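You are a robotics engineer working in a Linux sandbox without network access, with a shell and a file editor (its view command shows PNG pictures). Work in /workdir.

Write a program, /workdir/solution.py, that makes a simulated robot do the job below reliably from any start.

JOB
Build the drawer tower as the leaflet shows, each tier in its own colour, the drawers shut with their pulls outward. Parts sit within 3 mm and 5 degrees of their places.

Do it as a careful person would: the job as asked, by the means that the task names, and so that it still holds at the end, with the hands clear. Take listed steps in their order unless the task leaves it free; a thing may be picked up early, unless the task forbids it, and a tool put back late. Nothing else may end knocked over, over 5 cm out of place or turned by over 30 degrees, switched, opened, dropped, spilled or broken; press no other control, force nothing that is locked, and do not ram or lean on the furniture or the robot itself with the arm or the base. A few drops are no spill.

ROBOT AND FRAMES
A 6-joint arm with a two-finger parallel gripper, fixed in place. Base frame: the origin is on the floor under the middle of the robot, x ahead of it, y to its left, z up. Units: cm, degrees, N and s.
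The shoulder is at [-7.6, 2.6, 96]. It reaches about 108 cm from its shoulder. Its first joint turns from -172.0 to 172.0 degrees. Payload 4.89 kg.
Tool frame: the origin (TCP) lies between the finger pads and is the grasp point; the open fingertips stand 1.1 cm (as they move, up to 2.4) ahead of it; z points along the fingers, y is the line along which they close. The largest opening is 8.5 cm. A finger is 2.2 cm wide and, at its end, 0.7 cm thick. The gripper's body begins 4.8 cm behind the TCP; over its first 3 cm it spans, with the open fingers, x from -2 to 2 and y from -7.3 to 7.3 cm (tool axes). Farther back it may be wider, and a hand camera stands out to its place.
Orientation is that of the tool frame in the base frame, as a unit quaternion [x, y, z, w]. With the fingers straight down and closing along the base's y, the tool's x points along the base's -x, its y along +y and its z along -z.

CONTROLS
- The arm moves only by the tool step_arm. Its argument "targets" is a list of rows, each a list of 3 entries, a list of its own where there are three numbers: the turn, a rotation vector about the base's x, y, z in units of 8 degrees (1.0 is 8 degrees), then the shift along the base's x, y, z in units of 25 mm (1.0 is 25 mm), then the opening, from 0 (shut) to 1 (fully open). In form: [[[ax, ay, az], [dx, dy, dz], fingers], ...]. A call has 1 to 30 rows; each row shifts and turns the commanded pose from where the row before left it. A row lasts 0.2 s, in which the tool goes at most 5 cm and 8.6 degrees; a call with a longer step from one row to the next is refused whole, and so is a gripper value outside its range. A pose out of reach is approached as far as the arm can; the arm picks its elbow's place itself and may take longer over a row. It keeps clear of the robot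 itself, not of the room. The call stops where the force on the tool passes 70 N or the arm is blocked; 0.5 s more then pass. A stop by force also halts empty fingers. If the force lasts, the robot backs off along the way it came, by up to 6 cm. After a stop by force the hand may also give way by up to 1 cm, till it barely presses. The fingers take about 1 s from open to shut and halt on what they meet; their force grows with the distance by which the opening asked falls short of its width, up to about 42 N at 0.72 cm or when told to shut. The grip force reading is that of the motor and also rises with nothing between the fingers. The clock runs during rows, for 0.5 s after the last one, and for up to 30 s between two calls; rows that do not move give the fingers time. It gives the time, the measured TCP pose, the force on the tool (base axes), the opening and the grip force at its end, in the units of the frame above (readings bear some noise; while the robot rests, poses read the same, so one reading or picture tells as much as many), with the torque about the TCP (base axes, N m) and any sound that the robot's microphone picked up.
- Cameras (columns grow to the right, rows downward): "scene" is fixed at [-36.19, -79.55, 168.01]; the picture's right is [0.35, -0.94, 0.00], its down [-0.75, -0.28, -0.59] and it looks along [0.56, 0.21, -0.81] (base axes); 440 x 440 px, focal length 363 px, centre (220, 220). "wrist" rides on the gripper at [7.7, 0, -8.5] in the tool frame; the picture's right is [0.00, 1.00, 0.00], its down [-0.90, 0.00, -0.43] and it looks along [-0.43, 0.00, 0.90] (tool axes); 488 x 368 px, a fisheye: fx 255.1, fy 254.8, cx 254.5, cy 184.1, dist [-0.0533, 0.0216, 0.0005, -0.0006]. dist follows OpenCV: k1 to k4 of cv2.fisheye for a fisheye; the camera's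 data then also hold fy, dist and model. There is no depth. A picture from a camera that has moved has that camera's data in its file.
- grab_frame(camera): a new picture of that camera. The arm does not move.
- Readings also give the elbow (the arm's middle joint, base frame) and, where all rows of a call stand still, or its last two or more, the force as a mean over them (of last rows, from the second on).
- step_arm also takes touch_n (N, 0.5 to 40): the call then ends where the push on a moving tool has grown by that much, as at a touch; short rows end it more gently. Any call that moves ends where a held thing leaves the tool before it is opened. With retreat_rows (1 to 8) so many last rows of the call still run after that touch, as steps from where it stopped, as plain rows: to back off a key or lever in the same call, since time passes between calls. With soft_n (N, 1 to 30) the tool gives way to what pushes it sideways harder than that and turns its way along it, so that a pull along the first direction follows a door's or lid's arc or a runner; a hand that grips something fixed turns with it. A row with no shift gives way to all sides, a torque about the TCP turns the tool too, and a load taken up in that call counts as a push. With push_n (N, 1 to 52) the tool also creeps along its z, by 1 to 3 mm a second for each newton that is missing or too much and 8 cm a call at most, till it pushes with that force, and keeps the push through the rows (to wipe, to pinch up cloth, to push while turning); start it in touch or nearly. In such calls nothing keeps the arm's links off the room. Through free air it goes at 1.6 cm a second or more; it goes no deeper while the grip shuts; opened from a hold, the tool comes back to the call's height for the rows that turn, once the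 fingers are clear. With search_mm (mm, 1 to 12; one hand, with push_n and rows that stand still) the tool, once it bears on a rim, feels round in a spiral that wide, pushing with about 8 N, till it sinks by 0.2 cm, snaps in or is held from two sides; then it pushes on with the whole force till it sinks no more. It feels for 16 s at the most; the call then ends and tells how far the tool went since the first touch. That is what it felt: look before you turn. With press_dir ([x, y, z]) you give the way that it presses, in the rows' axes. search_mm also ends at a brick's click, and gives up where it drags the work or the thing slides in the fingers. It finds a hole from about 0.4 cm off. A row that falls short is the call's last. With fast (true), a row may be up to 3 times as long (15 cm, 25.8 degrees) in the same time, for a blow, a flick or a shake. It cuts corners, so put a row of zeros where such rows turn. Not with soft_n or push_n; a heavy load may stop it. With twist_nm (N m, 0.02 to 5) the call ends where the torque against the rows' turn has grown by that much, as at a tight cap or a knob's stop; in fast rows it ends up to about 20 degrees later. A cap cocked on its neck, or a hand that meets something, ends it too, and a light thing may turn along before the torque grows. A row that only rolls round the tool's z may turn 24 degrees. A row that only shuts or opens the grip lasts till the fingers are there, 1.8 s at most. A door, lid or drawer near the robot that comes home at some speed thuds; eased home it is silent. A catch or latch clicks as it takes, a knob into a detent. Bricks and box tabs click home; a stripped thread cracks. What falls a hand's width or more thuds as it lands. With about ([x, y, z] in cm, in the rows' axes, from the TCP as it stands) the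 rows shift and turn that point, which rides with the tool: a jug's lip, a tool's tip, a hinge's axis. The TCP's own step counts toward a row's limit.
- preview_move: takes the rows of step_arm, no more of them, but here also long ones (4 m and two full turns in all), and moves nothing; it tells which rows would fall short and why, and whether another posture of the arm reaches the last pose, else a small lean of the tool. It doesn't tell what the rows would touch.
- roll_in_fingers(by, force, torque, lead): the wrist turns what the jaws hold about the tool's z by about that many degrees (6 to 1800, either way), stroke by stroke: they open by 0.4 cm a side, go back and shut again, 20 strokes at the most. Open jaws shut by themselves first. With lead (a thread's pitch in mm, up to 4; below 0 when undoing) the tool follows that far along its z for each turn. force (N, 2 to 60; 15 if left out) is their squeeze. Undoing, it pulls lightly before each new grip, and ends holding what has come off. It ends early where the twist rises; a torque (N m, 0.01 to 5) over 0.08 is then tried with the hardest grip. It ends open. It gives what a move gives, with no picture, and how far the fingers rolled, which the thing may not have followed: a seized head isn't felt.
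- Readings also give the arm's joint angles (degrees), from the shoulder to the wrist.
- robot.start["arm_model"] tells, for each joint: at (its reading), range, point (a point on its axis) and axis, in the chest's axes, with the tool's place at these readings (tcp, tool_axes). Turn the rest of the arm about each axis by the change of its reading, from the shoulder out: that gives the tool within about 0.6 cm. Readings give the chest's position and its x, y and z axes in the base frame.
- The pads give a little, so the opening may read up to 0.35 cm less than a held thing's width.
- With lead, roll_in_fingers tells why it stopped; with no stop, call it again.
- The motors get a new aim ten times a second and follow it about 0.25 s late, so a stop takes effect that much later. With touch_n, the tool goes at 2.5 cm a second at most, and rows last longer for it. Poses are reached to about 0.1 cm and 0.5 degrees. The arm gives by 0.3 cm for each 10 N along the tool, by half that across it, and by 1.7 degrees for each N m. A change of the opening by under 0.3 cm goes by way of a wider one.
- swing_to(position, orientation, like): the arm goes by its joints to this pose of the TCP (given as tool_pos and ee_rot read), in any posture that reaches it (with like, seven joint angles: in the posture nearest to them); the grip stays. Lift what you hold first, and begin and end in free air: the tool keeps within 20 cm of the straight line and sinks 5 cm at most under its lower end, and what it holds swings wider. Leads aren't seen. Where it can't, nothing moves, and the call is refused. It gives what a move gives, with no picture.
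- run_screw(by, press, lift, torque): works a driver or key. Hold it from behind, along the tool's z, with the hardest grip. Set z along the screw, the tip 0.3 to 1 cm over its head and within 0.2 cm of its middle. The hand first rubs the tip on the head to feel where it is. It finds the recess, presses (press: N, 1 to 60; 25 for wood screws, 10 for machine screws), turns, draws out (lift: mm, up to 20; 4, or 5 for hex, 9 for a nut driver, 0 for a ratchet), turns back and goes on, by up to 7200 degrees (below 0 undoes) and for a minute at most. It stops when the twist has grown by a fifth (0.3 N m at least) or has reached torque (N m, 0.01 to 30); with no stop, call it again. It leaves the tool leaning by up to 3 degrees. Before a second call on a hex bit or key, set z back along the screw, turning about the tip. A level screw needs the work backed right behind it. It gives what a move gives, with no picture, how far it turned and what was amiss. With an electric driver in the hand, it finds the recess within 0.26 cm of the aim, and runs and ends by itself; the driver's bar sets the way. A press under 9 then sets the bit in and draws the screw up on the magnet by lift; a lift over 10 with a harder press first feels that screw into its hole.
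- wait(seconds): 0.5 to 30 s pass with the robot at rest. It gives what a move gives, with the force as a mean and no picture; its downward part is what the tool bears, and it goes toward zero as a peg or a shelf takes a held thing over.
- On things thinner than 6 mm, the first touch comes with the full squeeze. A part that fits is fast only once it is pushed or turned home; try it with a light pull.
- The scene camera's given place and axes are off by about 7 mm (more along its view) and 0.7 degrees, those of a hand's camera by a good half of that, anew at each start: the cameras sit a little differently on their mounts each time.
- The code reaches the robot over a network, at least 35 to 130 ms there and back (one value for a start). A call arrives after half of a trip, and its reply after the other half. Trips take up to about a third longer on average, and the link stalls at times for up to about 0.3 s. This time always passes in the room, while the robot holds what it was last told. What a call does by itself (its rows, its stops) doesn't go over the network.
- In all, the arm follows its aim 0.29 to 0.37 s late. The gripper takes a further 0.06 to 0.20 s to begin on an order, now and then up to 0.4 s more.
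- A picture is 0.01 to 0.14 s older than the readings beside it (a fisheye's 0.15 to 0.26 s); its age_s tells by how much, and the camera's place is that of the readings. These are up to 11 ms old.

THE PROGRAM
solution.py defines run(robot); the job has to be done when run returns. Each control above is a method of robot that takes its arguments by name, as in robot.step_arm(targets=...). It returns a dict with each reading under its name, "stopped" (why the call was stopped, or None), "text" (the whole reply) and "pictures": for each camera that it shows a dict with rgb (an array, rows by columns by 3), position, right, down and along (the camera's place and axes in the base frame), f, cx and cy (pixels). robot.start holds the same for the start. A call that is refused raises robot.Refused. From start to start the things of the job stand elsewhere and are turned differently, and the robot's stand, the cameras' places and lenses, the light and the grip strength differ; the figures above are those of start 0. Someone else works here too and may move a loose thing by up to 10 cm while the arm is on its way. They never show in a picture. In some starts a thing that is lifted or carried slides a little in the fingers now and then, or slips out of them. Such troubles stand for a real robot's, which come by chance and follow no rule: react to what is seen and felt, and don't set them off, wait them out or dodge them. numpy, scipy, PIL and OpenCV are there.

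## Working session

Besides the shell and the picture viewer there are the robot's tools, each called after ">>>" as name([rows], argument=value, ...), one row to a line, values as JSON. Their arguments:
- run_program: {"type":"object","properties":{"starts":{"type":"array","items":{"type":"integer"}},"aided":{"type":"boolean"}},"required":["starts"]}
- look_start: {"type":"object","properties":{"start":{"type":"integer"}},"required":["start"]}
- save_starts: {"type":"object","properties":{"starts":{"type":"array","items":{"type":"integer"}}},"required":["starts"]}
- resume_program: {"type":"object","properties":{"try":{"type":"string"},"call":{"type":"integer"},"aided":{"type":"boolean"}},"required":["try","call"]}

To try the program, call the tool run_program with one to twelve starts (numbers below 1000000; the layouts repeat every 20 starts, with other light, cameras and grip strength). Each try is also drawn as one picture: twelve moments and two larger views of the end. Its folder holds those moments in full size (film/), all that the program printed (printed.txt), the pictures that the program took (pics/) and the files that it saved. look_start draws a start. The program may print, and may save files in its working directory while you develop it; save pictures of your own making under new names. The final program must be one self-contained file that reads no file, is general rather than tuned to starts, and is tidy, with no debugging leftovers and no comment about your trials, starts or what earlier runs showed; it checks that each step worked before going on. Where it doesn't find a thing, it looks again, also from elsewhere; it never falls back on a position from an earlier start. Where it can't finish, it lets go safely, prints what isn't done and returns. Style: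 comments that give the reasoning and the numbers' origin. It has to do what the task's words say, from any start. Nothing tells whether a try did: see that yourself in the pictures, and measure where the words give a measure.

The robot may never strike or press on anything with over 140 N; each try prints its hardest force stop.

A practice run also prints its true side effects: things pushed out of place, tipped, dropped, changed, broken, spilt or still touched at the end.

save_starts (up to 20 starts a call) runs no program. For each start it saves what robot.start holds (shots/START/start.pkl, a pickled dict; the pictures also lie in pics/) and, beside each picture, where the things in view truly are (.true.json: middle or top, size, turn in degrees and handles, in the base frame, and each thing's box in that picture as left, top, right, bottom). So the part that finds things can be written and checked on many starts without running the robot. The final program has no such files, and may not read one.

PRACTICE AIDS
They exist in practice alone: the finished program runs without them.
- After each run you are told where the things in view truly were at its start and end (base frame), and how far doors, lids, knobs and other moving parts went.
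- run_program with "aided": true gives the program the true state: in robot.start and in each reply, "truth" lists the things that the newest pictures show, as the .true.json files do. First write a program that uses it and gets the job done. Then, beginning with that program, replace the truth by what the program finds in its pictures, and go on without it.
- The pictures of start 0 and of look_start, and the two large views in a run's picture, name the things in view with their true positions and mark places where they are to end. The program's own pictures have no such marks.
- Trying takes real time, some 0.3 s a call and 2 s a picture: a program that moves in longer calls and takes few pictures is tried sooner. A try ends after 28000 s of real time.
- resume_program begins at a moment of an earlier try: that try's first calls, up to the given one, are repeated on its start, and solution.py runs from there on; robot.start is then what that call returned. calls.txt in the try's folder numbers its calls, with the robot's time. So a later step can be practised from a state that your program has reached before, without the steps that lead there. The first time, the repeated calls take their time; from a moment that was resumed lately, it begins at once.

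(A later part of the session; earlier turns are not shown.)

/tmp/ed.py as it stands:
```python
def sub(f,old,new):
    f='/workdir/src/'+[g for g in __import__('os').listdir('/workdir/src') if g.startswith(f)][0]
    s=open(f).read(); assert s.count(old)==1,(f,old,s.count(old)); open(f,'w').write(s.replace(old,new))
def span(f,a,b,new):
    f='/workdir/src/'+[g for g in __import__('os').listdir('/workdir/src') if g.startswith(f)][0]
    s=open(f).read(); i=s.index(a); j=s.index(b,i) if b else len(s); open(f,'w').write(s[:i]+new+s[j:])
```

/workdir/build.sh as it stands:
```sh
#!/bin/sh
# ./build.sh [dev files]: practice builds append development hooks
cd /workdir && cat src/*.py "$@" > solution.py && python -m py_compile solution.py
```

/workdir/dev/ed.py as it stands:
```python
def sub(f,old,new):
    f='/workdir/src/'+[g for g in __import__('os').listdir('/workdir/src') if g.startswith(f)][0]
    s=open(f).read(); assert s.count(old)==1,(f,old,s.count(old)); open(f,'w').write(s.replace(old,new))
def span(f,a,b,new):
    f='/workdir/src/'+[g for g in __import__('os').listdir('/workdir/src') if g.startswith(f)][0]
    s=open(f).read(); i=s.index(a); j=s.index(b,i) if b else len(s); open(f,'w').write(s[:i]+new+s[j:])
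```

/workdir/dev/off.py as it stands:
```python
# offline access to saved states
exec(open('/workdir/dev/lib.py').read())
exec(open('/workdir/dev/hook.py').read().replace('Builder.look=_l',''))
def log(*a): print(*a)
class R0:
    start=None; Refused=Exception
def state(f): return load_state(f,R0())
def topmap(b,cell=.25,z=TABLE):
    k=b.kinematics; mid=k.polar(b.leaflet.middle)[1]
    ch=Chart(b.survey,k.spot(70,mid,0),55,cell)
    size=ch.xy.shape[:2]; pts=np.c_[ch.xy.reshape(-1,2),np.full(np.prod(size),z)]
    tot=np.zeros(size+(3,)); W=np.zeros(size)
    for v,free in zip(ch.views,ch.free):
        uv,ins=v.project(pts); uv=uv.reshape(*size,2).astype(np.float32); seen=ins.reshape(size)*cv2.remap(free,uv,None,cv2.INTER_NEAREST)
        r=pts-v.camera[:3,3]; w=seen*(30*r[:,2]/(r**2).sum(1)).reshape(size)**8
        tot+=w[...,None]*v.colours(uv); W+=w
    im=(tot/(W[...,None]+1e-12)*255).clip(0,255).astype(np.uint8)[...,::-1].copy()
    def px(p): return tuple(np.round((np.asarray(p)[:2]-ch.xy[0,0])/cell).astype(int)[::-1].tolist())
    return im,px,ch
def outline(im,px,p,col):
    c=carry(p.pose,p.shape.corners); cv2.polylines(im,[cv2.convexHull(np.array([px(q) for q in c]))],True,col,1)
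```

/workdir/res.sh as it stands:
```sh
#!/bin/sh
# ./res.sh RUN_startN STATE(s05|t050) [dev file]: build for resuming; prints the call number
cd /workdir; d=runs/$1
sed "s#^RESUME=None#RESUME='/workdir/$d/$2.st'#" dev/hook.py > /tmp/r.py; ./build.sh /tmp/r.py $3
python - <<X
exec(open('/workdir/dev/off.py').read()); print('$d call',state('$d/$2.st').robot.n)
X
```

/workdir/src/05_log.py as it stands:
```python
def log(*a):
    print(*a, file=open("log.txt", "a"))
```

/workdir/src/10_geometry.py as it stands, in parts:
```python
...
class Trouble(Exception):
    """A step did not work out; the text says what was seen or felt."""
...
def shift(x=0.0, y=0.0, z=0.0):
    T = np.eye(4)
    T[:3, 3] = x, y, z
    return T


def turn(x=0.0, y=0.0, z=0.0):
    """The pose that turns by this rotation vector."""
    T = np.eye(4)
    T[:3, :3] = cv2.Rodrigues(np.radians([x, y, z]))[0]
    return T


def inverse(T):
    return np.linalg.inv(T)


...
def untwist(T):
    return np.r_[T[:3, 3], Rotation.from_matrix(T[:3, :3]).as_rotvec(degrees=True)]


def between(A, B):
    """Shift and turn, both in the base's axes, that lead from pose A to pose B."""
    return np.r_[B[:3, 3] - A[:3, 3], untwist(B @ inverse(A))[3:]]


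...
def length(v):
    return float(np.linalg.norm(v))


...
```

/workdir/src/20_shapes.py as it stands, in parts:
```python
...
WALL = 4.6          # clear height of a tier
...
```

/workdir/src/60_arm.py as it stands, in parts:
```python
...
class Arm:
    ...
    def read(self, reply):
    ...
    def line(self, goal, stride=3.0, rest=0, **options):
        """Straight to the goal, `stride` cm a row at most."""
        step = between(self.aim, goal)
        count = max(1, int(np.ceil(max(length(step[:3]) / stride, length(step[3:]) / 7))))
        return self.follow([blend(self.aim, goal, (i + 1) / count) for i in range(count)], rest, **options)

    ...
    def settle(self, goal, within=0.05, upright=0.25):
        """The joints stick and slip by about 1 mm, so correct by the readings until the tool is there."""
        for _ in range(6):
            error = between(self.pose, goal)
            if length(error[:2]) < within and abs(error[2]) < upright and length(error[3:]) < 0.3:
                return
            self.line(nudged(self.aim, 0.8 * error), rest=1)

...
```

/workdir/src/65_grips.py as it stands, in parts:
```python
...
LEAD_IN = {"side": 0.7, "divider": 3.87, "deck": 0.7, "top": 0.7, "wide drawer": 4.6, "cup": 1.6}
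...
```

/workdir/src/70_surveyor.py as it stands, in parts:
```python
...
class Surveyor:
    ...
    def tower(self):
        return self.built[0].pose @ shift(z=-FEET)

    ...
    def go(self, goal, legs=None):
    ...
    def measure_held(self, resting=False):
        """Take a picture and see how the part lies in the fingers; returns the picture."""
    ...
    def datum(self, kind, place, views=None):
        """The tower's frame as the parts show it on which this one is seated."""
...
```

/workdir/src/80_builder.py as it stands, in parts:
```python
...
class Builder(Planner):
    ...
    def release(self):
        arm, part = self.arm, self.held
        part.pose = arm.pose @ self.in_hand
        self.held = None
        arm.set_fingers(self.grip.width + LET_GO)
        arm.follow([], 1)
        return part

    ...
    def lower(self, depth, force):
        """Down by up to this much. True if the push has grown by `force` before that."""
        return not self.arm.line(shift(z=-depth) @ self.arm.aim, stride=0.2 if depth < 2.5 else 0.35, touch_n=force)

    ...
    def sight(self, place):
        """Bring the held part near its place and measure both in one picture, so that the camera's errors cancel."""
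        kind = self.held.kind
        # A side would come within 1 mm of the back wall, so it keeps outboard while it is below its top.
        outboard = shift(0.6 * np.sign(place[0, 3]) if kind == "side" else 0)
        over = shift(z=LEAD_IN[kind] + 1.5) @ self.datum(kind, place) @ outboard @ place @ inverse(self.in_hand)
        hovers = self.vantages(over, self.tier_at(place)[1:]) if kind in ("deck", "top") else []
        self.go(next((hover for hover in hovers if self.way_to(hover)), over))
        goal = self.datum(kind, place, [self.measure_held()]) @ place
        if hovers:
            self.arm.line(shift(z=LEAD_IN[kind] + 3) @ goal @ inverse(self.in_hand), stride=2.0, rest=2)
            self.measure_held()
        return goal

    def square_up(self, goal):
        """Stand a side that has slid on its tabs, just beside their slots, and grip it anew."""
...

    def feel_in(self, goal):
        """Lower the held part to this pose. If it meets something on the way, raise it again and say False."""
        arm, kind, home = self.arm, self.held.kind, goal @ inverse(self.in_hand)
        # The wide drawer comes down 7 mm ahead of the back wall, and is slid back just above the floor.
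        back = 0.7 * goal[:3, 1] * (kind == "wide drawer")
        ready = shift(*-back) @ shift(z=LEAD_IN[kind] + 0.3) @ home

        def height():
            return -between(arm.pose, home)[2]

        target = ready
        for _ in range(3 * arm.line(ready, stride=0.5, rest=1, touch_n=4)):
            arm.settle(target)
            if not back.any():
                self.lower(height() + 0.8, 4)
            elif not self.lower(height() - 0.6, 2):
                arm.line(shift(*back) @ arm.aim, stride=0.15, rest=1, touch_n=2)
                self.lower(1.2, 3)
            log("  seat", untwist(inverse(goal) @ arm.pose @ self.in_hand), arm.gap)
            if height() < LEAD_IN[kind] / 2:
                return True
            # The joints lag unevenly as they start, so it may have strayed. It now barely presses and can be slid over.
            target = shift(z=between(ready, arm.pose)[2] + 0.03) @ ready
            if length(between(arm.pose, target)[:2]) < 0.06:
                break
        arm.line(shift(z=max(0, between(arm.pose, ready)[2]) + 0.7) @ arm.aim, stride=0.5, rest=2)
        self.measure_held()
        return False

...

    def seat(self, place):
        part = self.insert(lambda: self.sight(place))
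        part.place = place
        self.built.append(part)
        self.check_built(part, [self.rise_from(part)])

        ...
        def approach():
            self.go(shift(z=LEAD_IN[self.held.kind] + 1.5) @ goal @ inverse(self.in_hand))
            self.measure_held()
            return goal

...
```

```bash
cd /workdir; cat > /tmp/e.py <<'E'
exec(open('/workdir/dev/ed.py').read())
span('80','    def feel_in(self, goal):','    def seat(self, place):','''    def back_off(self, ready):
        """Up from what the held part has met, to see whether that has moved it in the fingers."""
        self.arm.line(shift(z=max(0, between(self.arm.pose, ready)[2]) + 0.7) @ self.arm.aim, stride=0.5, rest=2)
        self.measure_held()

    def feel_in(self, goal):
        """Lower the held part to this pose. If it meets something on the way, raise it again and say False."""
        arm, depth, home = self.arm, LEAD_IN[self.held.kind], goal @ inverse(self.in_hand)
        target = ready = shift(z=depth + 0.3) @ home
        for _ in range(3 * arm.line(ready, stride=0.5, rest=1, touch_n=4)):
            arm.settle(target)
            self.lower(between(home, arm.pose)[2] + 0.8, 4)
            log("  seat", untwist(inverse(goal) @ arm.pose @ self.in_hand), arm.gap)
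            if between(home, arm.pose)[2] < depth / 2:
                return True
            # The joints lag unevenly as they start, so it may have strayed. It now barely presses and can be slid over.
            target = shift(z=between(ready, arm.pose)[2] + 0.03) @ ready
            if length(between(arm.pose, target)[:2]) < 0.06:
                break
        self.back_off(ready)
        return False

    def ease_in(self, goal):
        """The same for the wide drawer, which has only 1 mm to spare on each side.

        It dips its left edge between the sides and moves over to the left one, which leaves room for the right
        edge. It comes down 7 mm ahead of the back wall, and is slid back just above the floor.
        """
        arm = self.arm
        way = [goal @ shift(x, y, z) @ turn(y=roll) @ inverse(self.in_hand) for x, y, z, roll in (
            (0.2, -0.7, WALL + 0.7, -3), (0.2, -0.7, WALL, -3), (-0.17, -0.7, WALL, -3), (-0.17, -0.7, WALL - 0.7, 0),
            (0, -0.7, WALL - 1.2, 0), (0, -0.7, 0.6, 0), (0, 0, 0.6, 0))]
        for pose in way:
            if not arm.line(pose, stride=0.3, rest=1, touch_n=3):
                log("  seat", untwist(inverse(goal) @ arm.pose @ self.in_hand), arm.gap)
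                self.back_off(way[0])
                return False
            arm.settle(pose, 0.07, 0.1)
            log("  eased", untwist(inverse(goal) @ arm.pose @ self.in_hand), arm.force)
        self.lower(1.2, 3)
        log("  seat", untwist(inverse(goal) @ arm.pose @ self.in_hand), arm.gap)
        return True

    def insert(self, approach):
        """Put the held part into the pose that `approach` brings it over, and let go. The tabs' chamfers
        catch an error of 1.5 mm, so where it does not go in, places that far around are tried."""
        kind = self.held.kind
        for radius, angles in ((0.15, (90, 270, 0, 180)), (0.2, (45, 225, 135, 315)), (0.32, range(0, 360, 45))):
            goal = approach()
            for count, aside in enumerate([(0, 0), (0, 0), *(radius * turn(z=angle)[:2, 0] for angle in angles)]):
                if kind == "side" and (count == 2 or self.slid):
                    self.square_up(goal)
                if (self.ease_in if kind == "wide drawer" else self.feel_in)(goal @ shift(*aside)):
                    part = self.release()
                    part.pose = goal
                    return part
        raise Trouble(f"the {self.held} does not go in")

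''')
sub('80','''        goal = self.datum(kind, place, [self.measure_held()]) @ place
''','''        goal = self.datum(kind, place, [self.measure_held()]) @ place
        if kind in ("side", "deck", "top"):     # else they end at the back of their play, which adds up over six joints
            goal = shift(*-0.05 * self.tower[:3, 1]) @ goal
''')
E
python /tmp/e.py; cat > /tmp/stop.py <<'E'
_add=Builder.add
def _a(self,kind,colour,place):
    if len(self.built)>=5: raise SystemExit
    return _add(self,kind,colour,place)
Builder.add=_a
E
grep -n "SystemExit\|del STEPS" -r dev/*.py | head -3; echo "del STEPS[4:]; Builder.inspect=lambda s:None" > /tmp/stop.py; ./res.sh 042_start1013 s03 /tmp/stop.py
```

```text
dev/t31.py:6:    raise SystemExit
runs/042_start1013 call 112
```

>>> resume_program(try="042_start1013", call=112)

```text
start 1013: the program ran to its end; ended at 294 s after 51 calls; force stops 0; side effects: none; picture: runs/043_start1013/film.png
truly, at the start (base frame, cm): tower base middle [42.5, -61.3, 77.8], turned 92.0 degrees; side panel middle [25.9, -89.4, 78.6], turned 135.0 degrees; side panel middle [23.3, -86.9, 78.6], turned 135.0 degrees; wide drawer middle [59.3, -48.3, 77.6], turned -45.0 degrees; divider middle [10.6, -74.4, 77.3], turned 135.0 degrees; divider middle [8.5, -72.3, 77.3], turned 135.0 degrees; deck middle [56.3, -26.9, 78.2], turned -45.0 degrees; side panel middle [20.7, -84.3, 78.6], turned 135.0 degrees; side panel middle [18.2, -81.8, 78.6], turned 135.0 degrees; small drawer middle [33.4, -79.0, 77.6], turned 135.0 degrees; small drawer middle [26.5, -48.7, 77.1], turned -72.0 degrees; deck middle [68.5, -38.9, 78.2], turned -45.0 degrees; side panel middle [15.6, -79.3, 78.6], turned 135.0 degrees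; side panel middle [13.0, -76.8, 78.6], turned 135.0 degrees; small drawer middle [21.1, -67.0, 77.6], turned 135.0 degrees; small drawer middle [15.0, -60.9, 77.6], turned 135.0 degrees
truly, at the end (base frame, cm): tower base middle [45.3, -58.6, 77.8], turned -145.0 degrees; side panel middle [39.9, -62.3, 78.3], turned -145.0 degrees; side panel middle [50.8, -54.9, 78.3], turned -145.0 degrees; wide drawer middle [44.9, -58.0, 78.1], turned -146.0 degrees; divider middle [10.6, -74.4, 77.3], turned 135.0 degrees; divider middle [8.5, -72.3, 77.3], turned 135.0 degrees; deck middle [56.3, -26.9, 78.2], turned -45.0 degrees; side panel middle [20.7, -84.3, 78.6], turned 135.0 degrees; side panel middle [18.2, -81.8, 78.6], turned 135.0 degrees; small drawer middle [33.4, -79.0, 77.6], turned 135.0 degrees; small drawer middle [26.5, -48.7, 77.1], turned -72.0 degrees; deck middle [68.6, -38.9, 78.2], turned -45.0 degrees; side panel middle [15.6, -79.3, 78.6], turned 135.0 degrees; side panel middle [13.0, -76.8, 78.6], turned 135.0 degrees; small drawer middle [21.1, -67.0, 77.6], turned 135.0 degrees; small drawer middle [15.0, -60.9, 77.6], turned 135.0 degrees
The tower is built and its drawers are shut.
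```

```bash
cd /workdir; cat runs/043_start1013/log.txt | cut -c1-160; tail -52 runs/043_start1013/calls.txt | cut -c1-200 | tail -36
```

```text
STEP 3 ('wide drawer', 'pink') 220.9 call 112
plan pink wide drawer 0.0 [-55.99  42.17  82.82 124.99  90.   -11.32] [-67.84  35.21  94.82 130.03  90.    77.79]
  refit 30 pink wide drawer 0.93 21.0 [-0.01  0.04  0.05 -0.   -0.   -0.09]
  gripped 0.29 24.3 [-0.27 -0.12  0.04] [-0.05 -0.04 -0.03 -0.06  0.15  0.09]
  taken 31 pink wide drawer [ 0.05 -0.01  0.03  0.03 -0.15 -0.19]
  lifted 0.29 [-0.16 -0.05 -0.57] 234.5
  held 32 pink wide drawer 0.77 0.75 0.8  [-0.04 -0.   -0.01 -0.24  0.07 -0.03]
  held 33 pink wide drawer 0.77 0.8 0.85  [-0.01  0.02  0.01 -0.43  0.03 -0.06]
  track 33 pink base 0.92 [ 0.03  0.01 -0.01]
  eased [ 0.23 -0.7   5.28  0.17 -3.14 -0.1 ] [-0.2 -0.1 -1.4]
  seat [ 0.35 -0.74  5.09  0.25 -3.28 -0.1 ] 0.29
  held 34 pink wide drawer 0.77 0.79 0.84  [ 0.01  0.03  0.01 -0.19 -0.01  0.09]
  eased [ 0.23 -0.65  5.27  0.16 -2.97 -0.01] [ 0.6  0.6 -1.1]
  eased [ 0.15 -0.74  4.64  0.01 -3.04 -0.01] [ 0.8 -0.5 -1.2]
  eased [-0.19 -0.71  4.64 -0.2  -2.98 -0.01] [-0.2  0.  -0.4]
  eased [-0.18 -0.66  3.92 -0.02 -0.04 -0.1 ] [-0.5  0.8 -1.3]
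  eased [-0.01 -0.69  3.41 -0.24  0.03  0.01] [ 0.   0.1 -0.8]
  eased [ 0.08 -0.67  0.68  0.2  -0.1   0.01] [-0.3 -0.2 -2.1]
  eased [-0.01  0.02  0.55  0.16  0.15 -0.21] [ 0.2 -0.9 -1.3]
  seat [-0.03  0.03  0.14  0.23  0.01 -0.24] 0.3
  track 35 pink base 0.88 [0.   0.05 0.27]
  check 35 pink wide drawer 0.95 [ 0.03 -0.09  0.08 -0.14 -0.21 -0.34]
128 245.7 s step_arm
129 246.8 s step_arm
130 248.1 s step_arm
131 249.6 s step_arm
132 249.7 s grab_frame
133 251.2 s step_arm
134 252.3 s step_arm
135 253.7 s step_arm
136 255.2 s step_arm
137 256.3 s step_arm
138 257.6 s step_arm
139 258.7 s step_arm
140 260.2 s step_arm
141 261.3 s step_arm
142 262.7 s step_arm
143 263.8 s step_arm
144 266.7 s step_arm
145 267.8 s step_arm
146 268.9 s step_arm
147 270.0 s step_arm
148 271.2 s step_arm
149 272.3 s step_arm
150 273.4 s step_arm
151 274.9 s step_arm
152 276.0 s step_arm
153 277.1 s step_arm
154 278.3 s step_arm
155 279.4 s step_arm
156 281.1 s step_arm
157 282.9 s step_arm
158 283.8 s step_arm
159 285.7 s step_arm
160 287.7 s step_arm
161 288.6 s step_arm
162 288.7 s grab_frame
163 293.7 s step_arm
```

```bash
cd /workdir; sed -i 's/(0.2, -0.7, WALL + 0.7, -3), (0.2, -0.7, WALL, -3)/(0.13, -0.7, WALL + 0.7, -3), (0.13, -0.7, WALL, -3)/' src/80_builder.py; for f in runs/*/log.txt runs/*/printed.txt; do grep -H -B3 'LOST' $f 2>/dev/null | cut -c1-170; done | head -90; grep -l 'tower is built' runs/*/printed.txt | wc -l
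```

```text
runs/025_start4/log.txt-plan yellow divider 0.0 [-64.57  47.26  74.05 121.31  90.    23.69] [-49.18  18.17 124.45 142.62  90.    16.15]
runs/025_start4/log.txt-  refit 29 yellow divider 0.84 0.0 [-0.01 -0.   -0.    0.   -0.   -0.11]
runs/025_start4/log.txt-  gripped 0.28 25.9 [-0.04  0.19  0.07] [ 0.02  0.01  0.01 -0.08  0.08 -0.  ]
runs/025_start4/log.txt:  LOST [ 50.09 -61.76  84.84] 0.0 stopped in row 7: the held thing left the tool; the commanded pose is now the measured one
--
runs/025_start4/log.txt-  gripped 0.4 27.7 [-0.17 -0.2   0.56] [-0.01 -0.01 -0.01 -0.11  0.12  0.02]
runs/025_start4/log.txt-  lifted 0.4 [-0.08  0.05 -1.34] None
runs/025_start4/log.txt-  track 46 white deck [0.91 0.9 ] [-0.02  0.03  0.01 -0.09  0.04  0.07]  [-0.01 -0.    0.03  0.1   0.03  0.02]
runs/025_start4/log.txt:  LOST [50.36 12.26 88.01] 0.02 stopped in row 8: the held thing left the tool; the commanded pose is now the measured one
runs/028_start3/log.txt-plan yellow divider 3.0 [-85.81  47.6   75.56 128.95  98.17  54.48] [-68.84  38.52  92.   137.44  82.77 -46.05]
runs/028_start3/log.txt-  refit 46 yellow divider 0.94 0.0 [ 0.19  0.18 -0.    0.    0.   -0.32]
runs/028_start3/log.txt-  gripped 0.34 33.3 [-2.24  3.2   0.27] [-0.12 -0.18  0.08 -0.1  -0.06  0.08]
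runs/028_start3/log.txt:  LOST [ 21.8  -75.48  84.95] 0.0 stopped in row 7: the held thing left the tool; the commanded pose is now the measured one
runs/042_start1006/log.txt-  taken 15 pink base [-0.    0.05 -0.02  0.14 -0.04 -0.11]
runs/042_start1006/log.txt-  lifted 0.41 [-0.07 -0.24 -3.86] 96.6
runs/042_start1006/log.txt-  held 16 pink base 0.93 0.98 1.03  [ 0.01  0.   -0.01  0.23 -0.04  0.07]
runs/042_start1006/log.txt:  LOST [ 40.83 -54.6   89.61] 0.01 stopped in row 7: the held thing left the tool; the commanded pose is now the measured one
23
```

```bash
cd /workdir; ./build.sh dev/hook.py
```

```text
(no output)
```

>>> run_program(starts=[1000,1021,1005,1030,1011,1015,1016,1018,1023,1026,1033,1047])

```text
start 1000: the program ran to its end; ended at 1211 s after 670 calls; force stops 0; side effects: none; picture: runs/044_start1000/film.png
truly, at the start (base frame, cm): tower base middle [34.6, -65.7, 77.8], turned -137.0 degrees; side panel middle [18.9, -98.1, 78.6], turned 135.0 degrees; side panel middle [16.3, -95.5, 78.6], turned 135.0 degrees; wide drawer middle [51.7, -53.7, 77.6], turned -50.0 degrees; divider middle [3.7, -82.9, 77.3], turned 135.0 degrees; divider middle [1.6, -80.8, 77.3], turned 135.0 degrees; deck middle [50.6, -32.1, 78.2], turned -50.0 degrees; side panel middle [13.8, -93.0, 78.6], turned 135.0 degrees; side panel middle [11.2, -90.4, 78.6], turned 135.0 degrees; small drawer middle [31.0, -100.3, 77.1], turned -110.0 degrees; small drawer middle [25.8, -86.0, 77.6], turned 142.0 degrees; deck middle [61.8, -45.2, 78.2], turned -50.0 degrees; side panel middle [8.7, -87.9, 78.6], turned 135.0 degrees; side panel middle [6.1, -85.3, 78.6], turned 135.0 degrees; small drawer middle [25.3, -54.1, 77.1], turned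 -97.0 degrees; small drawer middle [10.7, -70.1, 77.6], turned 162.0 degrees
truly, at the end (base frame, cm): tower base middle [37.2, -63.2, 77.8], turned -153.0 degrees; side panel middle [31.4, -66.3, 78.3], turned 27.0 degrees; side panel middle [43.1, -60.3, 78.3], turned -153.0 degrees; wide drawer middle [36.8, -62.6, 78.1], turned -153.0 degrees; deck middle [37.2, -63.3, 83.3], turned -153.0 degrees; side panel middle [31.4, -66.4, 83.7], turned -153.0 degrees; side panel middle [43.1, -60.4, 83.7], turned -153.0 degrees; small drawer middle [34.1, -64.1, 83.5], turned -153.0 degrees; small drawer middle [39.6, -61.3, 83.5], turned -153.0 degrees; deck middle [37.2, -63.4, 88.7], turned -153.0 degrees; side panel middle [31.4, -66.5, 89.1], turned -153.0 degrees; side panel middle [43.1, -60.5, 89.1], turned -153.0 degrees; small drawer middle [39.6, -61.3, 88.9], turned -153.0 degrees; small drawer middle [34.0, -64.2, 88.9], turned -153.0 degrees; tower lid middle [37.2, -63.5, 92.6], turned -153.0 degrees; pen cup middle [35.3, -66.9, 95.3], turned 27.0 degrees
Trouble: there is no clear way for the arm.
Trouble: there is no clear way for the arm.
Trouble: there is no clear way for the arm.
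The tower is built and its drawers are shut.

start 1021: the program ran to its end; ended at 1080 s after 651 calls; force stops 0; side effects: none; picture: runs/044_start1021/film.png
truly, at the start (base frame, cm): tower base middle [40.0, -70.0, 77.8], turned -88.0 degrees; side panel middle [20.0, -96.5, 78.6], turned 138.0 degrees; side panel middle [17.3, -94.1, 78.6], turned 138.0 degrees; wide drawer middle [55.2, -49.5, 77.6], turned 37.0 degrees; divider middle [4.2, -82.1, 77.3], turned 138.0 degrees; divider middle [1.9, -80.1, 77.3], turned 138.0 degrees; deck middle [54.9, -29.6, 78.2], turned -48.0 degrees; side panel middle [14.7, -91.6, 78.6], turned 138.0 degrees; side panel middle [12.0, -89.2, 78.6], turned 138.0 degrees; small drawer middle [22.4, -81.6, 77.6], turned -149.0 degrees; small drawer middle [23.6, -58.8, 77.1], turned 51.0 degrees; deck middle [66.3, -42.5, 78.2], turned -48.0 degrees; side panel middle [9.3, -86.8, 78.6], turned 138.0 degrees; side panel middle [6.7, -84.4, 78.6], turned 138.0 degrees; small drawer middle [32.3, -49.9, 77.1], turned 119.0 degrees; small drawer middle [8.0, -68.5, 77.6], turned 138.0 degrees
truly, at the end (base frame, cm): tower base middle [38.5, -65.8, 77.8], turned -138.0 degrees; side panel middle [33.7, -70.2, 78.3], turned -138.0 degrees; side panel middle [43.4, -61.5, 78.3], turned -138.0 degrees; wide drawer middle [38.0, -65.2, 78.1], turned -138.0 degrees; deck middle [38.6, -65.9, 83.3], turned -138.0 degrees; side panel middle [33.8, -70.3, 83.7], turned -138.0 degrees; side panel middle [43.5, -61.6, 83.7], turned -138.0 degrees; small drawer middle [40.3, -63.3, 83.5], turned -138.0 degrees; small drawer middle [35.8, -67.4, 83.5], turned -138.0 degrees; deck middle [38.6,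 -65.9, 88.7], turned -138.0 degrees; side panel middle [33.8, -70.3, 89.1], turned -138.0 degrees; side panel middle [43.5, -61.5, 89.1], turned -138.0 degrees; small drawer middle [40.4, -63.2, 88.9], turned -138.0 degrees; small drawer middle [35.8, -67.5, 88.9], turned -138.0 degrees; tower lid middle [38.6, -65.9, 92.6], turned -138.0 degrees; pen cup middle [37.6, -69.7, 95.3], turned -48.0 degrees
The tower is built and its drawers are shut.

start 1005: the program ran to its end; ended at 1154 s after 667 calls; force stops 0; side effects: none; picture: runs/044_start1005/film.png
truly, at the start (base frame, cm): tower base middle [35.2, -54.1, 77.8], turned -31.0 degrees; side panel middle [22.6, -91.8, 78.6], turned 128.0 degrees; side panel middle [20.4, -89.0, 78.6], turned 128.0 degrees; wide drawer middle [61.1, -47.3, 77.6], turned -45.0 degrees; divider middle [9.4, -75.0, 77.3], turned 128.0 degrees; divider middle [7.5, -72.7, 77.3], turned 128.0 degrees; deck middle [58.4, -25.8, 78.2], turned -45.0 degrees; side panel middle [18.2, -86.2, 78.6], turned 128.0 degrees; side panel middle [16.0, -83.3, 78.6], turned 128.0 degrees; small drawer middle [33.6, -80.4, 77.6], turned 41.0 degrees; small drawer middle [53.6, -63.5, 77.1], turned 43.0 degrees; deck middle [70.5, -38.0, 78.2], turned -45.0 degrees; side panel middle [13.7, -80.5, 78.6], turned 128.0 degrees; side panel middle [11.5, -77.7, 78.6], turned 128.0 degrees; small drawer middle [20.7, -69.0, 77.6], turned 128.0 degrees; small drawer middle [15.4, -62.2, 77.6], turned 128.0 degrees
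truly, at the end (base frame, cm): tower base middle [35.5, -52.5, 77.8], turned -151.0 degrees; side panel middle [29.8, -55.8, 78.3], turned -150.0 degrees; side panel middle [41.2, -49.3, 78.3], turned -151.0 degrees; wide drawer middle [35.0, -51.9, 78.1], turned -150.0 degrees; deck middle [35.5, -52.6, 83.3], turned -151.0 degrees; side panel middle [29.8, -55.9, 83.7], turned -150.0 degrees; side panel middle [41.2, -49.4, 83.7], turned -150.0 degrees; small drawer middle [32.4, -53.4, 83.5], turned -150.0 degrees; small drawer middle [37.8, -50.4, 83.5], turned -151.0 degrees; deck middle [35.5, -52.7, 88.7], turned -151.0 degrees; side panel middle [29.8, -56.0, 89.1], turned -150.0 degrees; side panel middle [41.2, -49.5, 89.1], turned -150.0 degrees; small drawer middle [32.4, -53.6, 88.9], turned -150.0 degrees; small drawer middle [37.7, -50.4, 88.9], turned -150.0 degrees; tower lid middle [35.5, -52.7, 92.6], turned -150.0 degrees; pen cup middle [33.7, -56.2, 95.3], turned 120.0 degrees
Trouble: the fingers did not close on the pink base.
The tower is built and its drawers are shut.

start 1030: the program ran to its end; ended at 1263 s after 738 calls; force stops 0; side effects: none; picture: runs/044_start1030/film.png
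truly, at the start (base frame, cm): tower base middle [64.8, -13.8, 77.8], turned 135.0 degrees; side panel middle [71.2, -51.0, 78.6], turned 173.0 degrees; side panel middle [67.6, -50.5, 78.6], turned 173.0 degrees; wide drawer middle [66.4, 9.6, 77.6], turned 3.0 degrees; divider middle [49.9, -48.4, 77.3], turned 173.0 degrees; divider middle [47.0, -48.0, 77.3], turned 173.0 degrees; deck middle [48.5, 21.7, 78.2], turned 3.0 degrees; side panel middle [64.0, -50.1, 78.6], turned 173.0 degrees; side panel middle [60.5, -49.7, 78.6], turned 173.0 degrees; small drawer middle [70.8, -38.2, 77.6], turned 173.0 degrees; small drawer middle [62.3, -37.1, 77.6], turned 173.0 degrees; deck middle [65.7, 22.7, 78.2], turned 3.0 degrees; side panel middle [56.9, -49.2, 78.6], turned 173.0 degrees; side panel middle [53.3, -48.8, 78.6], turned 173.0 degrees; small drawer middle [46.4, -16.6, 77.1], turned -41.0 degrees; small drawer middle [45.2, -35.1, 77.6], turned 173.0 degrees
truly, at the end (base frame, cm): tower base middle [67.0, -8.6, 77.8], turned -82.0 degrees; side panel middle [67.9, -15.1, 78.3], turned -82.0 degrees; side panel middle [66.1, -2.1, 78.3], turned -82.0 degrees; wide drawer middle [66.3, -8.7, 78.1], turned -82.0 degrees; deck middle [67.1, -8.6, 83.3], turned -82.0 degrees; side panel middle [68.0, -15.1, 83.7], turned -82.0 degrees; side panel middle [66.1, -2.1, 83.7], turned -82.0 degrees; small drawer middle [66.8, -11.8, 83.5], turned -82.0 degrees; small drawer middle [65.9, -5.6, 83.5], turned -82.0 degrees; deck middle [67.0, -8.6, 88.7], turned -82.0 degrees; side panel middle [68.0, -15.0, 89.1], turned -82.0 degrees; side panel middle [66.1, -2.1, 89.1], turned -82.0 degrees; small drawer middle [65.9, -5.7, 88.9], turned -82.0 degrees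; small drawer middle [66.7, -11.8, 88.9], turned -82.0 degrees; tower lid middle [67.0, -8.5, 92.6], turned -82.0 degrees; pen cup middle [69.6, -11.4, 95.3], turned 99.0 degrees
Trouble: the pink cup does not stand as it was last seen.
Trouble: the white small drawer is not seen to be shut.
The tower is built and its drawers are shut.

start 1011: the program ran to its end; ended at 1030 s after 659 calls; force stops 0; side effects: none; picture: runs/044_start1011/film.png
truly, at the start (base frame, cm): tower base middle [39.5, -54.1, 77.8], turned -118.0 degrees; side panel middle [21.6, -87.7, 78.6], turned 136.0 degrees; side panel middle [18.9, -85.2, 78.6], turned 136.0 degrees; wide drawer middle [29.8, -37.9, 77.1], turned -141.0 degrees; divider middle [6.0, -73.0, 77.3], turned 136.0 degrees; divider middle [3.9, -70.9, 77.3], turned 136.0 degrees; deck middle [54.9, -21.5, 78.2], turned -44.0 degrees; side panel middle [16.3, -82.8, 78.6], turned 136.0 degrees; side panel middle [13.7, -80.3, 78.6], turned 136.0 degrees; small drawer middle [28.9, -77.3, 77.6], turned 136.0 degrees; small drawer middle [22.7, -71.3, 77.6], turned 136.0 degrees; deck middle [67.4, -33.4, 78.2], turned -44.0 degrees; side panel middle [11.1, -77.8, 78.6], turned 136.0 degrees; side panel middle [8.5, -75.3, 78.6], turned 136.0 degrees; small drawer middle [21.7, -49.6, 77.1], turned 55.0 degrees; small drawer middle [10.2, -59.5, 77.6], turned 136.0 degrees
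truly, at the end (base frame, cm): tower base middle [40.5, -52.7, 77.8], turned -146.0 degrees; side panel middle [35.1, -56.5, 78.3], turned -146.0 degrees; side panel middle [45.9, -49.1, 78.3], turned -146.0 degrees; wide drawer middle [40.1, -52.1, 78.1], turned -146.0 degrees; deck middle [40.6, -52.8, 83.3], turned -146.0 degrees; side panel middle [35.2, -56.6, 83.7], turned -146.0 degrees; side panel middle [46.0, -49.2, 83.7], turned -146.0 degrees; small drawer middle [37.5, -54.0, 83.5], turned -146.0 degrees; small drawer middle [42.8, -50.4, 83.5], turned -146.0 degrees; deck middle [40.6, -52.9, 88.7], turned -146.0 degrees; side panel middle [35.3, -56.6, 89.1], turned -146.0 degrees; side panel middle [46.0, -49.2, 89.1], turned -145.0 degrees; small drawer middle [37.7, -53.9, 88.9], turned -145.0 degrees; small drawer middle [42.7, -50.6, 88.9], turned -146.0 degrees; tower lid middle [40.6, -52.9, 92.6], turned -145.0 degrees; pen cup middle [39.3, -56.5, 95.3], turned -55.0 degrees
The tower is built and its drawers are shut.

start 1015: the program ran to its end; ended at 995 s after 614 calls; force stops 0; side effects: none; picture: runs/044_start1015/film.png
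truly, at the start (base frame, cm): tower base middle [45.1, -67.2, 77.8], turned 58.0 degrees; side panel middle [26.5, -96.1, 78.6], turned 131.0 degrees; side panel middle [24.1, -93.4, 78.6], turned 131.0 degrees; wide drawer middle [59.7, -52.4, 77.6], turned -45.0 degrees; divider middle [12.5, -79.9, 77.3], turned 131.0 degrees; divider middle [10.5, -77.7, 77.3], turned 131.0 degrees; deck middle [56.9, -31.0, 78.2], turned -45.0 degrees; side panel middle [21.8, -90.7, 78.6], turned 131.0 degrees; side panel middle [19.4, -88.0, 78.6], turned 131.0 degrees; small drawer middle [34.0, -84.0, 77.6], turned 67.0 degrees; small drawer middle [26.7, -61.5, 77.1], turned -143.0 degrees; deck middle [69.0, -43.2, 78.2], turned -45.0 degrees; side panel middle [17.1, -85.2, 78.6], turned 131.0 degrees; side panel middle [14.7, -82.5, 78.6], turned 131.0 degrees; small drawer middle [23.6, -73.4, 77.6], turned 131.0 degrees; small drawer middle [33.5, -49.1, 77.1], turned 166.0 degrees
truly, at the end (base frame, cm): tower base middle [47.5, -66.1, 77.8], turned -147.0 degrees; side panel middle [42.0, -69.7, 78.3], turned -147.0 degrees; side panel middle [53.0, -62.6, 78.3], turned -147.0 degrees; wide drawer middle [47.0, -65.5, 78.1], turned -147.0 degrees; deck middle [47.5, -66.2, 83.3], turned -147.0 degrees; side panel middle [42.0, -69.8, 83.7], turned -147.0 degrees; side panel middle [53.0, -62.7, 83.7], turned -147.0 degrees; small drawer middle [44.5, -67.2, 83.5], turned -147.0 degrees; small drawer middle [49.7, -63.9, 83.5], turned -147.0 degrees; deck middle [47.5, -66.3, 88.7], turned -147.0 degrees; side panel middle [42.1, -69.9, 89.1], turned -147.0 degrees; side panel middle [53.0, -62.7, 89.1], turned -147.0 degrees; small drawer middle [44.5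, -67.3, 88.9], turned -147.0 degrees; small drawer middle [49.7, -63.9, 88.9], turned -147.0 degrees; tower lid middle [47.5, -66.3, 92.6], turned -147.0 degrees; pen cup middle [45.9, -69.8, 95.3], turned -57.0 degrees
The tower is built and its drawers are shut.

start 1016: the program ran to its end; ended at 1102 s after 691 calls; force stops 0; side effects: none; picture: runs/044_start1016/film.png
truly, at the start (base frame, cm): tower base middle [35.6, -57.3, 77.8], turned -8.0 degrees; side panel middle [26.0, -91.0, 78.6], turned 135.0 degrees; side panel middle [23.4, -88.5, 78.6], turned 135.0 degrees; wide drawer middle [61.0, -48.2, 77.6], turned -47.0 degrees; divider middle [10.8, -75.9, 77.3], turned 135.0 degrees; divider middle [8.7, -73.8, 77.3], turned 135.0 degrees; deck middle [58.8, -26.7, 78.2], turned -47.0 degrees; side panel middle [20.9, -85.9, 78.6], turned 135.0 degrees; side panel middle [18.3, -83.4, 78.6], turned 135.0 degrees; small drawer middle [52.9, -64.8, 77.1], turned -79.0 degrees; small drawer middle [27.5, -74.6, 77.6], turned 135.0 degrees; deck middle [70.6, -39.2, 78.2], turned -47.0 degrees; side panel middle [15.8, -80.8, 78.6], turned 135.0 degrees; side panel middle [13.2, -78.3, 78.6], turned 135.0 degrees; small drawer middle [21.4, -68.6, 77.6], turned 135.0 degrees; small drawer middle [15.3, -62.5, 77.6], turned 135.0 degrees
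truly, at the end (base frame, cm): tower base middle [37.0, -53.3, 77.8], turned -149.0 degrees; side panel middle [31.4, -56.7, 78.3], turned -149.0 degrees; side panel middle [42.7, -49.9, 78.3], turned -149.0 degrees; wide drawer middle [36.7, -52.6, 78.1], turned -149.0 degrees; deck middle [37.1, -53.4, 83.3], turned -149.0 degrees; side panel middle [31.5, -56.8, 83.7], turned -149.0 degrees; side panel middle [42.7, -50.0, 83.7], turned -149.0 degrees; small drawer middle [34.1, -54.2, 83.5], turned -149.0 degrees; small drawer middle [39.3, -51.1, 83.5], turned -150.0 degrees; deck middle [37.1, -53.4, 88.7], turned -149.0 degrees; side panel middle [31.5, -56.8, 89.1], turned -149.0 degrees; side panel middle [42.7, -50.1, 89.1], turned -149.0 degrees; small drawer middle [34.1, -54.4, 88.9], turned -149.0 degrees; small drawer middle [39.4, -51.2, 88.9], turned -149.0 degrees; tower lid middle [37.1, -53.5, 92.6], turned -149.0 degrees; pen cup middle [35.6, -56.9, 95.3], turned 31.0 degrees
Trouble: the pink base does not stand as it was last seen.
The tower is built and its drawers are shut.

start 1018: the program ran to its end; ended at 1091 s after 606 calls; force stops 0; side effects: none; picture: runs/044_start1018/film.png
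truly, at the start (base frame, cm): tower base middle [32.8, -59.6, 77.8], turned 146.0 degrees; side panel middle [26.0, -97.3, 78.6], turned 133.0 degrees; side panel middle [23.6, -94.6, 78.6], turned 133.0 degrees; wide drawer middle [60.2, -55.1, 77.6], turned -63.0 degrees; divider middle [11.5, -81.6, 77.3], turned 133.0 degrees; divider middle [9.5, -79.4, 77.3], turned 133.0 degrees; deck middle [58.7, -32.8, 78.2], turned -48.0 degrees; side panel middle [21.1, -92.0, 78.6], turned 133.0 degrees; side panel middle [18.7, -89.4, 78.6], turned 133.0 degrees; small drawer middle [47.7, -76.1, 77.1], turned -41.0 degrees; small drawer middle [32.6, -87.0, 77.6], turned 71.0 degrees; deck middle [70.2, -45.7, 78.2], turned -48.0 degrees; side panel middle [16.3, -86.7, 78.6], turned 133.0 degrees; side panel middle [13.8, -84.1, 78.6], turned 133.0 degrees; small drawer middle [22.3, -74.7, 77.6], turned 133.0 degrees; small drawer middle [16.5, -68.4, 77.6], turned 133.0 degrees
truly, at the end (base frame, cm): tower base middle [35.9, -55.5, 77.8], turned -151.0 degrees; side panel middle [30.2, -58.7, 78.3], turned -151.0 degrees; side panel middle [41.7, -52.4, 78.3], turned -151.0 degrees; wide drawer middle [35.5, -54.8, 78.1], turned -151.0 degrees; deck middle [35.9, -55.6, 83.3], turned -151.0 degrees; side panel middle [30.2, -58.8, 83.7], turned -151.0 degrees; side panel middle [41.7, -52.5, 83.7], turned -151.0 degrees; small drawer middle [38.2, -53.5, 83.5], turned -151.0 degrees; small drawer middle [32.9, -56.4, 83.5], turned -151.0 degrees; deck middle [35.9, -55.7, 88.7], turned -151.0 degrees; side panel middle [30.2, -58.9, 89.1], turned -151.0 degrees; side panel middle [41.7, -52.6, 89.1], turned -151.0 degrees; small drawer middle [32.9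, -56.5, 88.9], turned -151.0 degrees; small drawer middle [38.3, -53.5, 88.9], turned -151.0 degrees; tower lid middle [35.9, -55.7, 92.6], turned -151.0 degrees; pen cup middle [34.0, -59.1, 95.3], turned 29.0 degrees
The tower is built and its drawers are shut.

start 1023: the program ran to its end; ended at 999 s after 588 calls; force stops 0; side effects: none; picture: runs/044_start1023/film.png
truly, at the start (base frame, cm): tower base middle [54.1, -67.6, 77.8], turned 111.0 degrees; side panel middle [35.1, -96.1, 78.6], turned 129.0 degrees; side panel middle [32.8, -93.3, 78.6], turned 129.0 degrees; wide drawer middle [67.2, -51.3, 77.6], turned -46.0 degrees; divider middle [21.6, -79.5, 77.3], turned 129.0 degrees; divider middle [19.7, -77.2, 77.3], turned 129.0 degrees; deck middle [64.6, -29.8, 78.2], turned -46.0 degrees; side panel middle [30.5, -90.5, 78.6], turned 129.0 degrees; side panel middle [28.3, -87.7, 78.6], turned 129.0 degrees; small drawer middle [36.4, -51.8, 77.1], turned -76.0 degrees; small drawer middle [41.2, -81.4, 77.6], turned -136.0 degrees; deck middle [76.6, -42.1, 78.2], turned -46.0 degrees; side panel middle [26.0, -84.9, 78.6], turned 129.0 degrees; side panel middle [23.7, -82.1, 78.6], turned 129.0 degrees; small drawer middle [32.9, -73.3, 77.6], turned 129.0 degrees; small drawer middle [27.4, -66.6, 77.6], turned 129.0 degrees
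truly, at the end (base frame, cm): tower base middle [51.6, -59.7, 77.8], turned -112.0 degrees; side panel middle [49.2, -65.8, 78.3], turned -112.0 degrees; side panel middle [54.1, -53.6, 78.3], turned -112.0 degrees; wide drawer middle [50.9, -59.4, 78.1], turned -112.0 degrees; deck middle [51.7, -59.7, 83.3], turned -112.0 degrees; side panel middle [49.3, -65.8, 83.7], turned -112.0 degrees; side panel middle [54.2, -53.6, 83.7], turned -112.0 degrees; small drawer middle [52.2, -56.5, 83.5], turned -112.0 degrees; small drawer middle [49.8, -62.3, 83.5], turned -111.0 degrees; deck middle [51.8, -59.7, 88.7], turned -112.0 degrees; side panel middle [49.4, -65.8, 89.1], turned -112.0 degrees; side panel middle [54.3, -53.6, 89.1], turned -112.0 degrees; small drawer middle [49.9, -62.4, 88.9], turned -112.0 degrees; small drawer middle [52.1, -56.6, 88.9], turned -112.0 degrees; tower lid middle [51.8, -59.8, 92.6], turned -112.0 degrees; pen cup middle [52.6, -63.6, 95.3], turned 68.0 degrees
The tower is built and its drawers are shut.

start 1026: the program ran to its end; ended at 1021 s after 603 calls; force stops 0; side effects: none; picture: runs/044_start1026/film.png
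truly, at the start (base frame, cm): tower base middle [36.5, -56.7, 77.8], turned -63.0 degrees; side panel middle [22.4, -87.5, 78.6], turned 135.0 degrees; side panel middle [19.9, -84.9, 78.6], turned 135.0 degrees; wide drawer middle [52.8, -45.7, 77.6], turned -47.0 degrees; divider middle [7.3, -72.3, 77.3], turned 135.0 degrees; divider middle [5.1, -70.2, 77.3], turned 135.0 degrees; deck middle [50.7, -24.2, 78.2], turned -47.0 degrees; side panel middle [17.3, -82.4, 78.6], turned 135.0 degrees; side panel middle [14.8, -79.8, 78.6], turned 135.0 degrees; small drawer middle [30.0, -77.2, 77.6], turned 135.0 degrees; small drawer middle [23.9, -71.1, 77.6], turned 135.0 degrees; deck middle [62.4, -36.8, 78.2], turned -47.0 degrees; side panel middle [12.2, -77.3, 78.6], turned 135.0 degrees; side panel middle [9.7, -74.7, 78.6], turned 135.0 degrees; small drawer middle [12.2, -61.5, 77.6], turned -111.0 degrees; small drawer middle [24.1, -46.1, 77.1], turned -158.0 degrees
truly, at the end (base frame, cm): tower base middle [38.5, -55.7, 77.8], turned -150.0 degrees; side panel middle [32.8, -58.9, 78.3], turned -150.0 degrees; side panel middle [44.2, -52.4, 78.3], turned -150.0 degrees; wide drawer middle [38.2, -55.0, 78.1], turned -150.0 degrees; deck middle [38.6, -55.7, 83.3], turned -150.0 degrees; side panel middle [32.9, -59.0, 83.7], turned -150.0 degrees; side panel middle [44.2, -52.4, 83.7], turned -150.0 degrees; small drawer middle [40.8, -53.5, 83.5], turned -150.0 degrees; small drawer middle [35.6, -56.5, 83.5], turned -150.0 degrees; deck middle [38.6, -55.8, 88.7], turned -150.0 degrees; side panel middle [32.9, -59.1, 89.1], turned -150.0 degrees; side panel middle [44.2, -52.5, 89.1], turned -150.0 degrees; small drawer middle [35.4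, -56.7, 88.9], turned -150.0 degrees; small drawer middle [40.8, -53.6, 88.9], turned -150.0 degrees; tower lid middle [38.5, -55.8, 92.6], turned -150.0 degrees; pen cup middle [36.8, -59.2, 95.3], turned 30.0 degrees
The tower is built and its drawers are shut.

start 1033: the program ran to its end; ended at 1180 s after 718 calls; force stops 0; side effects: none; picture: runs/044_start1033/film.png
truly, at the start (base frame, cm): tower base middle [42.5, -61.3, 77.8], turned 92.0 degrees; side panel middle [25.9, -89.4, 78.6], turned 135.0 degrees; side panel middle [23.3, -86.9, 78.6], turned 135.0 degrees; wide drawer middle [59.3, -48.3, 77.6], turned -45.0 degrees; divider middle [10.6, -74.4, 77.3], turned 135.0 degrees; divider middle [8.5, -72.3, 77.3], turned 135.0 degrees; deck middle [56.3, -26.9, 78.2], turned -45.0 degrees; side panel middle [20.7, -84.3, 78.6], turned 135.0 degrees; side panel middle [18.2, -81.8, 78.6], turned 135.0 degrees; small drawer middle [33.4, -79.0, 77.6], turned 135.0 degrees; small drawer middle [26.5, -48.7, 77.1], turned -72.0 degrees; deck middle [68.5, -38.9, 78.2], turned -45.0 degrees; side panel middle [15.6, -79.3, 78.6], turned 135.0 degrees; side panel middle [13.0, -76.8, 78.6], turned 135.0 degrees; small drawer middle [21.1, -67.0, 77.6], turned 135.0 degrees; small drawer middle [15.0, -60.9, 77.6], turned 135.0 degrees
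truly, at the end (base frame, cm): tower base middle [45.3, -58.8, 77.8], turned -146.0 degrees; side panel middle [39.9, -62.5, 78.3], turned -146.0 degrees; side panel middle [50.7, -55.1, 78.3], turned -146.0 degrees; wide drawer middle [44.9, -58.1, 78.1], turned -146.0 degrees; deck middle [45.3, -58.8, 83.3], turned -146.0 degrees; side panel middle [40.0, -62.6, 83.7], turned -145.0 degrees; side panel middle [50.8, -55.2, 83.7], turned -146.0 degrees; small drawer middle [42.3, -60.0, 83.5], turned -145.0 degrees; small drawer middle [47.4, -56.4, 83.5], turned -145.0 degrees; deck middle [45.4, -58.9, 88.7], turned -146.0 degrees; side panel middle [40.0, -62.6, 89.1], turned -146.0 degrees; side panel middle [50.8, -55.2, 89.1], turned -145.0 degrees; small drawer middle [42.4, -60.0, 88.9], turned -146.0 degrees; small drawer middle [47.4, -56.4, 88.9], turned -145.0 degrees; tower lid middle [45.4, -58.8, 92.6], turned -146.0 degrees; pen cup middle [43.9, -62.5, 95.3], turned 35.0 degrees
Trouble: the fingers met something on their way down to the white small drawer.
The tower is built and its drawers are shut.

start 1047: the program ran to its end; ended at 1051 s after 602 calls; force stops 0; side effects: none; picture: runs/044_start1047/film.png
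truly, at the start (base frame, cm): tower base middle [43.2, -51.1, 77.8], turned 132.0 degrees; side panel middle [25.9, -89.2, 78.6], turned 136.0 degrees; side panel middle [23.3, -86.7, 78.6], turned 136.0 degrees; wide drawer middle [64.1, -43.8, 77.6], turned -37.0 degrees; divider middle [10.5, -74.4, 77.3], turned 136.0 degrees; divider middle [8.3, -72.3, 77.3], turned 136.0 degrees; deck middle [58.2, -23.0, 78.2], turned -37.0 degrees; side panel middle [20.7, -84.2, 78.6], turned 136.0 degrees; side panel middle [18.1, -81.7, 78.6], turned 136.0 degrees; small drawer middle [50.4, -67.6, 77.1], turned 91.0 degrees; small drawer middle [31.7, -77.1, 77.6], turned 131.0 degrees; deck middle [72.0, -33.2, 78.2], turned -37.0 degrees; side panel middle [15.5, -79.3, 78.6], turned 136.0 degrees; side panel middle [12.9, -76.8, 78.6], turned 136.0 degrees; small drawer middle [20.9, -66.9, 77.6], turned 136.0 degrees; small drawer middle [14.7, -60.9, 77.6], turned 136.0 degrees
truly, at the end (base frame, cm): tower base middle [44.2, -50.1, 77.8], turned -142.0 degrees; side panel middle [39.1, -54.1, 78.3], turned -142.0 degrees; side panel middle [49.4, -46.1, 78.3], turned -142.0 degrees; wide drawer middle [43.8, -49.4, 78.1], turned -142.0 degrees; deck middle [44.3, -50.2, 83.3], turned -142.0 degrees; side panel middle [39.1, -54.2, 83.7], turned -142.0 degrees; side panel middle [49.5, -46.2, 83.7], turned -142.0 degrees; small drawer middle [46.2, -47.7, 83.5], turned -142.0 degrees; small drawer middle [41.3, -51.5, 83.5], turned -142.0 degrees; deck middle [44.3, -50.2, 88.7], turned -142.0 degrees; side panel middle [39.1, -54.2, 89.1], turned -143.0 degrees; side panel middle [49.5, -46.2, 89.1], turned -142.0 degrees; small drawer middle [41.4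, -51.5, 88.9], turned -143.0 degrees; small drawer middle [46.2, -47.8, 88.9], turned -142.0 degrees; tower lid middle [44.3, -50.2, 92.6], turned -142.0 degrees; pen cup middle [43.0, -53.8, 95.3], turned -142.0 degrees
Trouble: the blue small drawer does not stand as it was last seen.
The tower is built and its drawers are shut.
```

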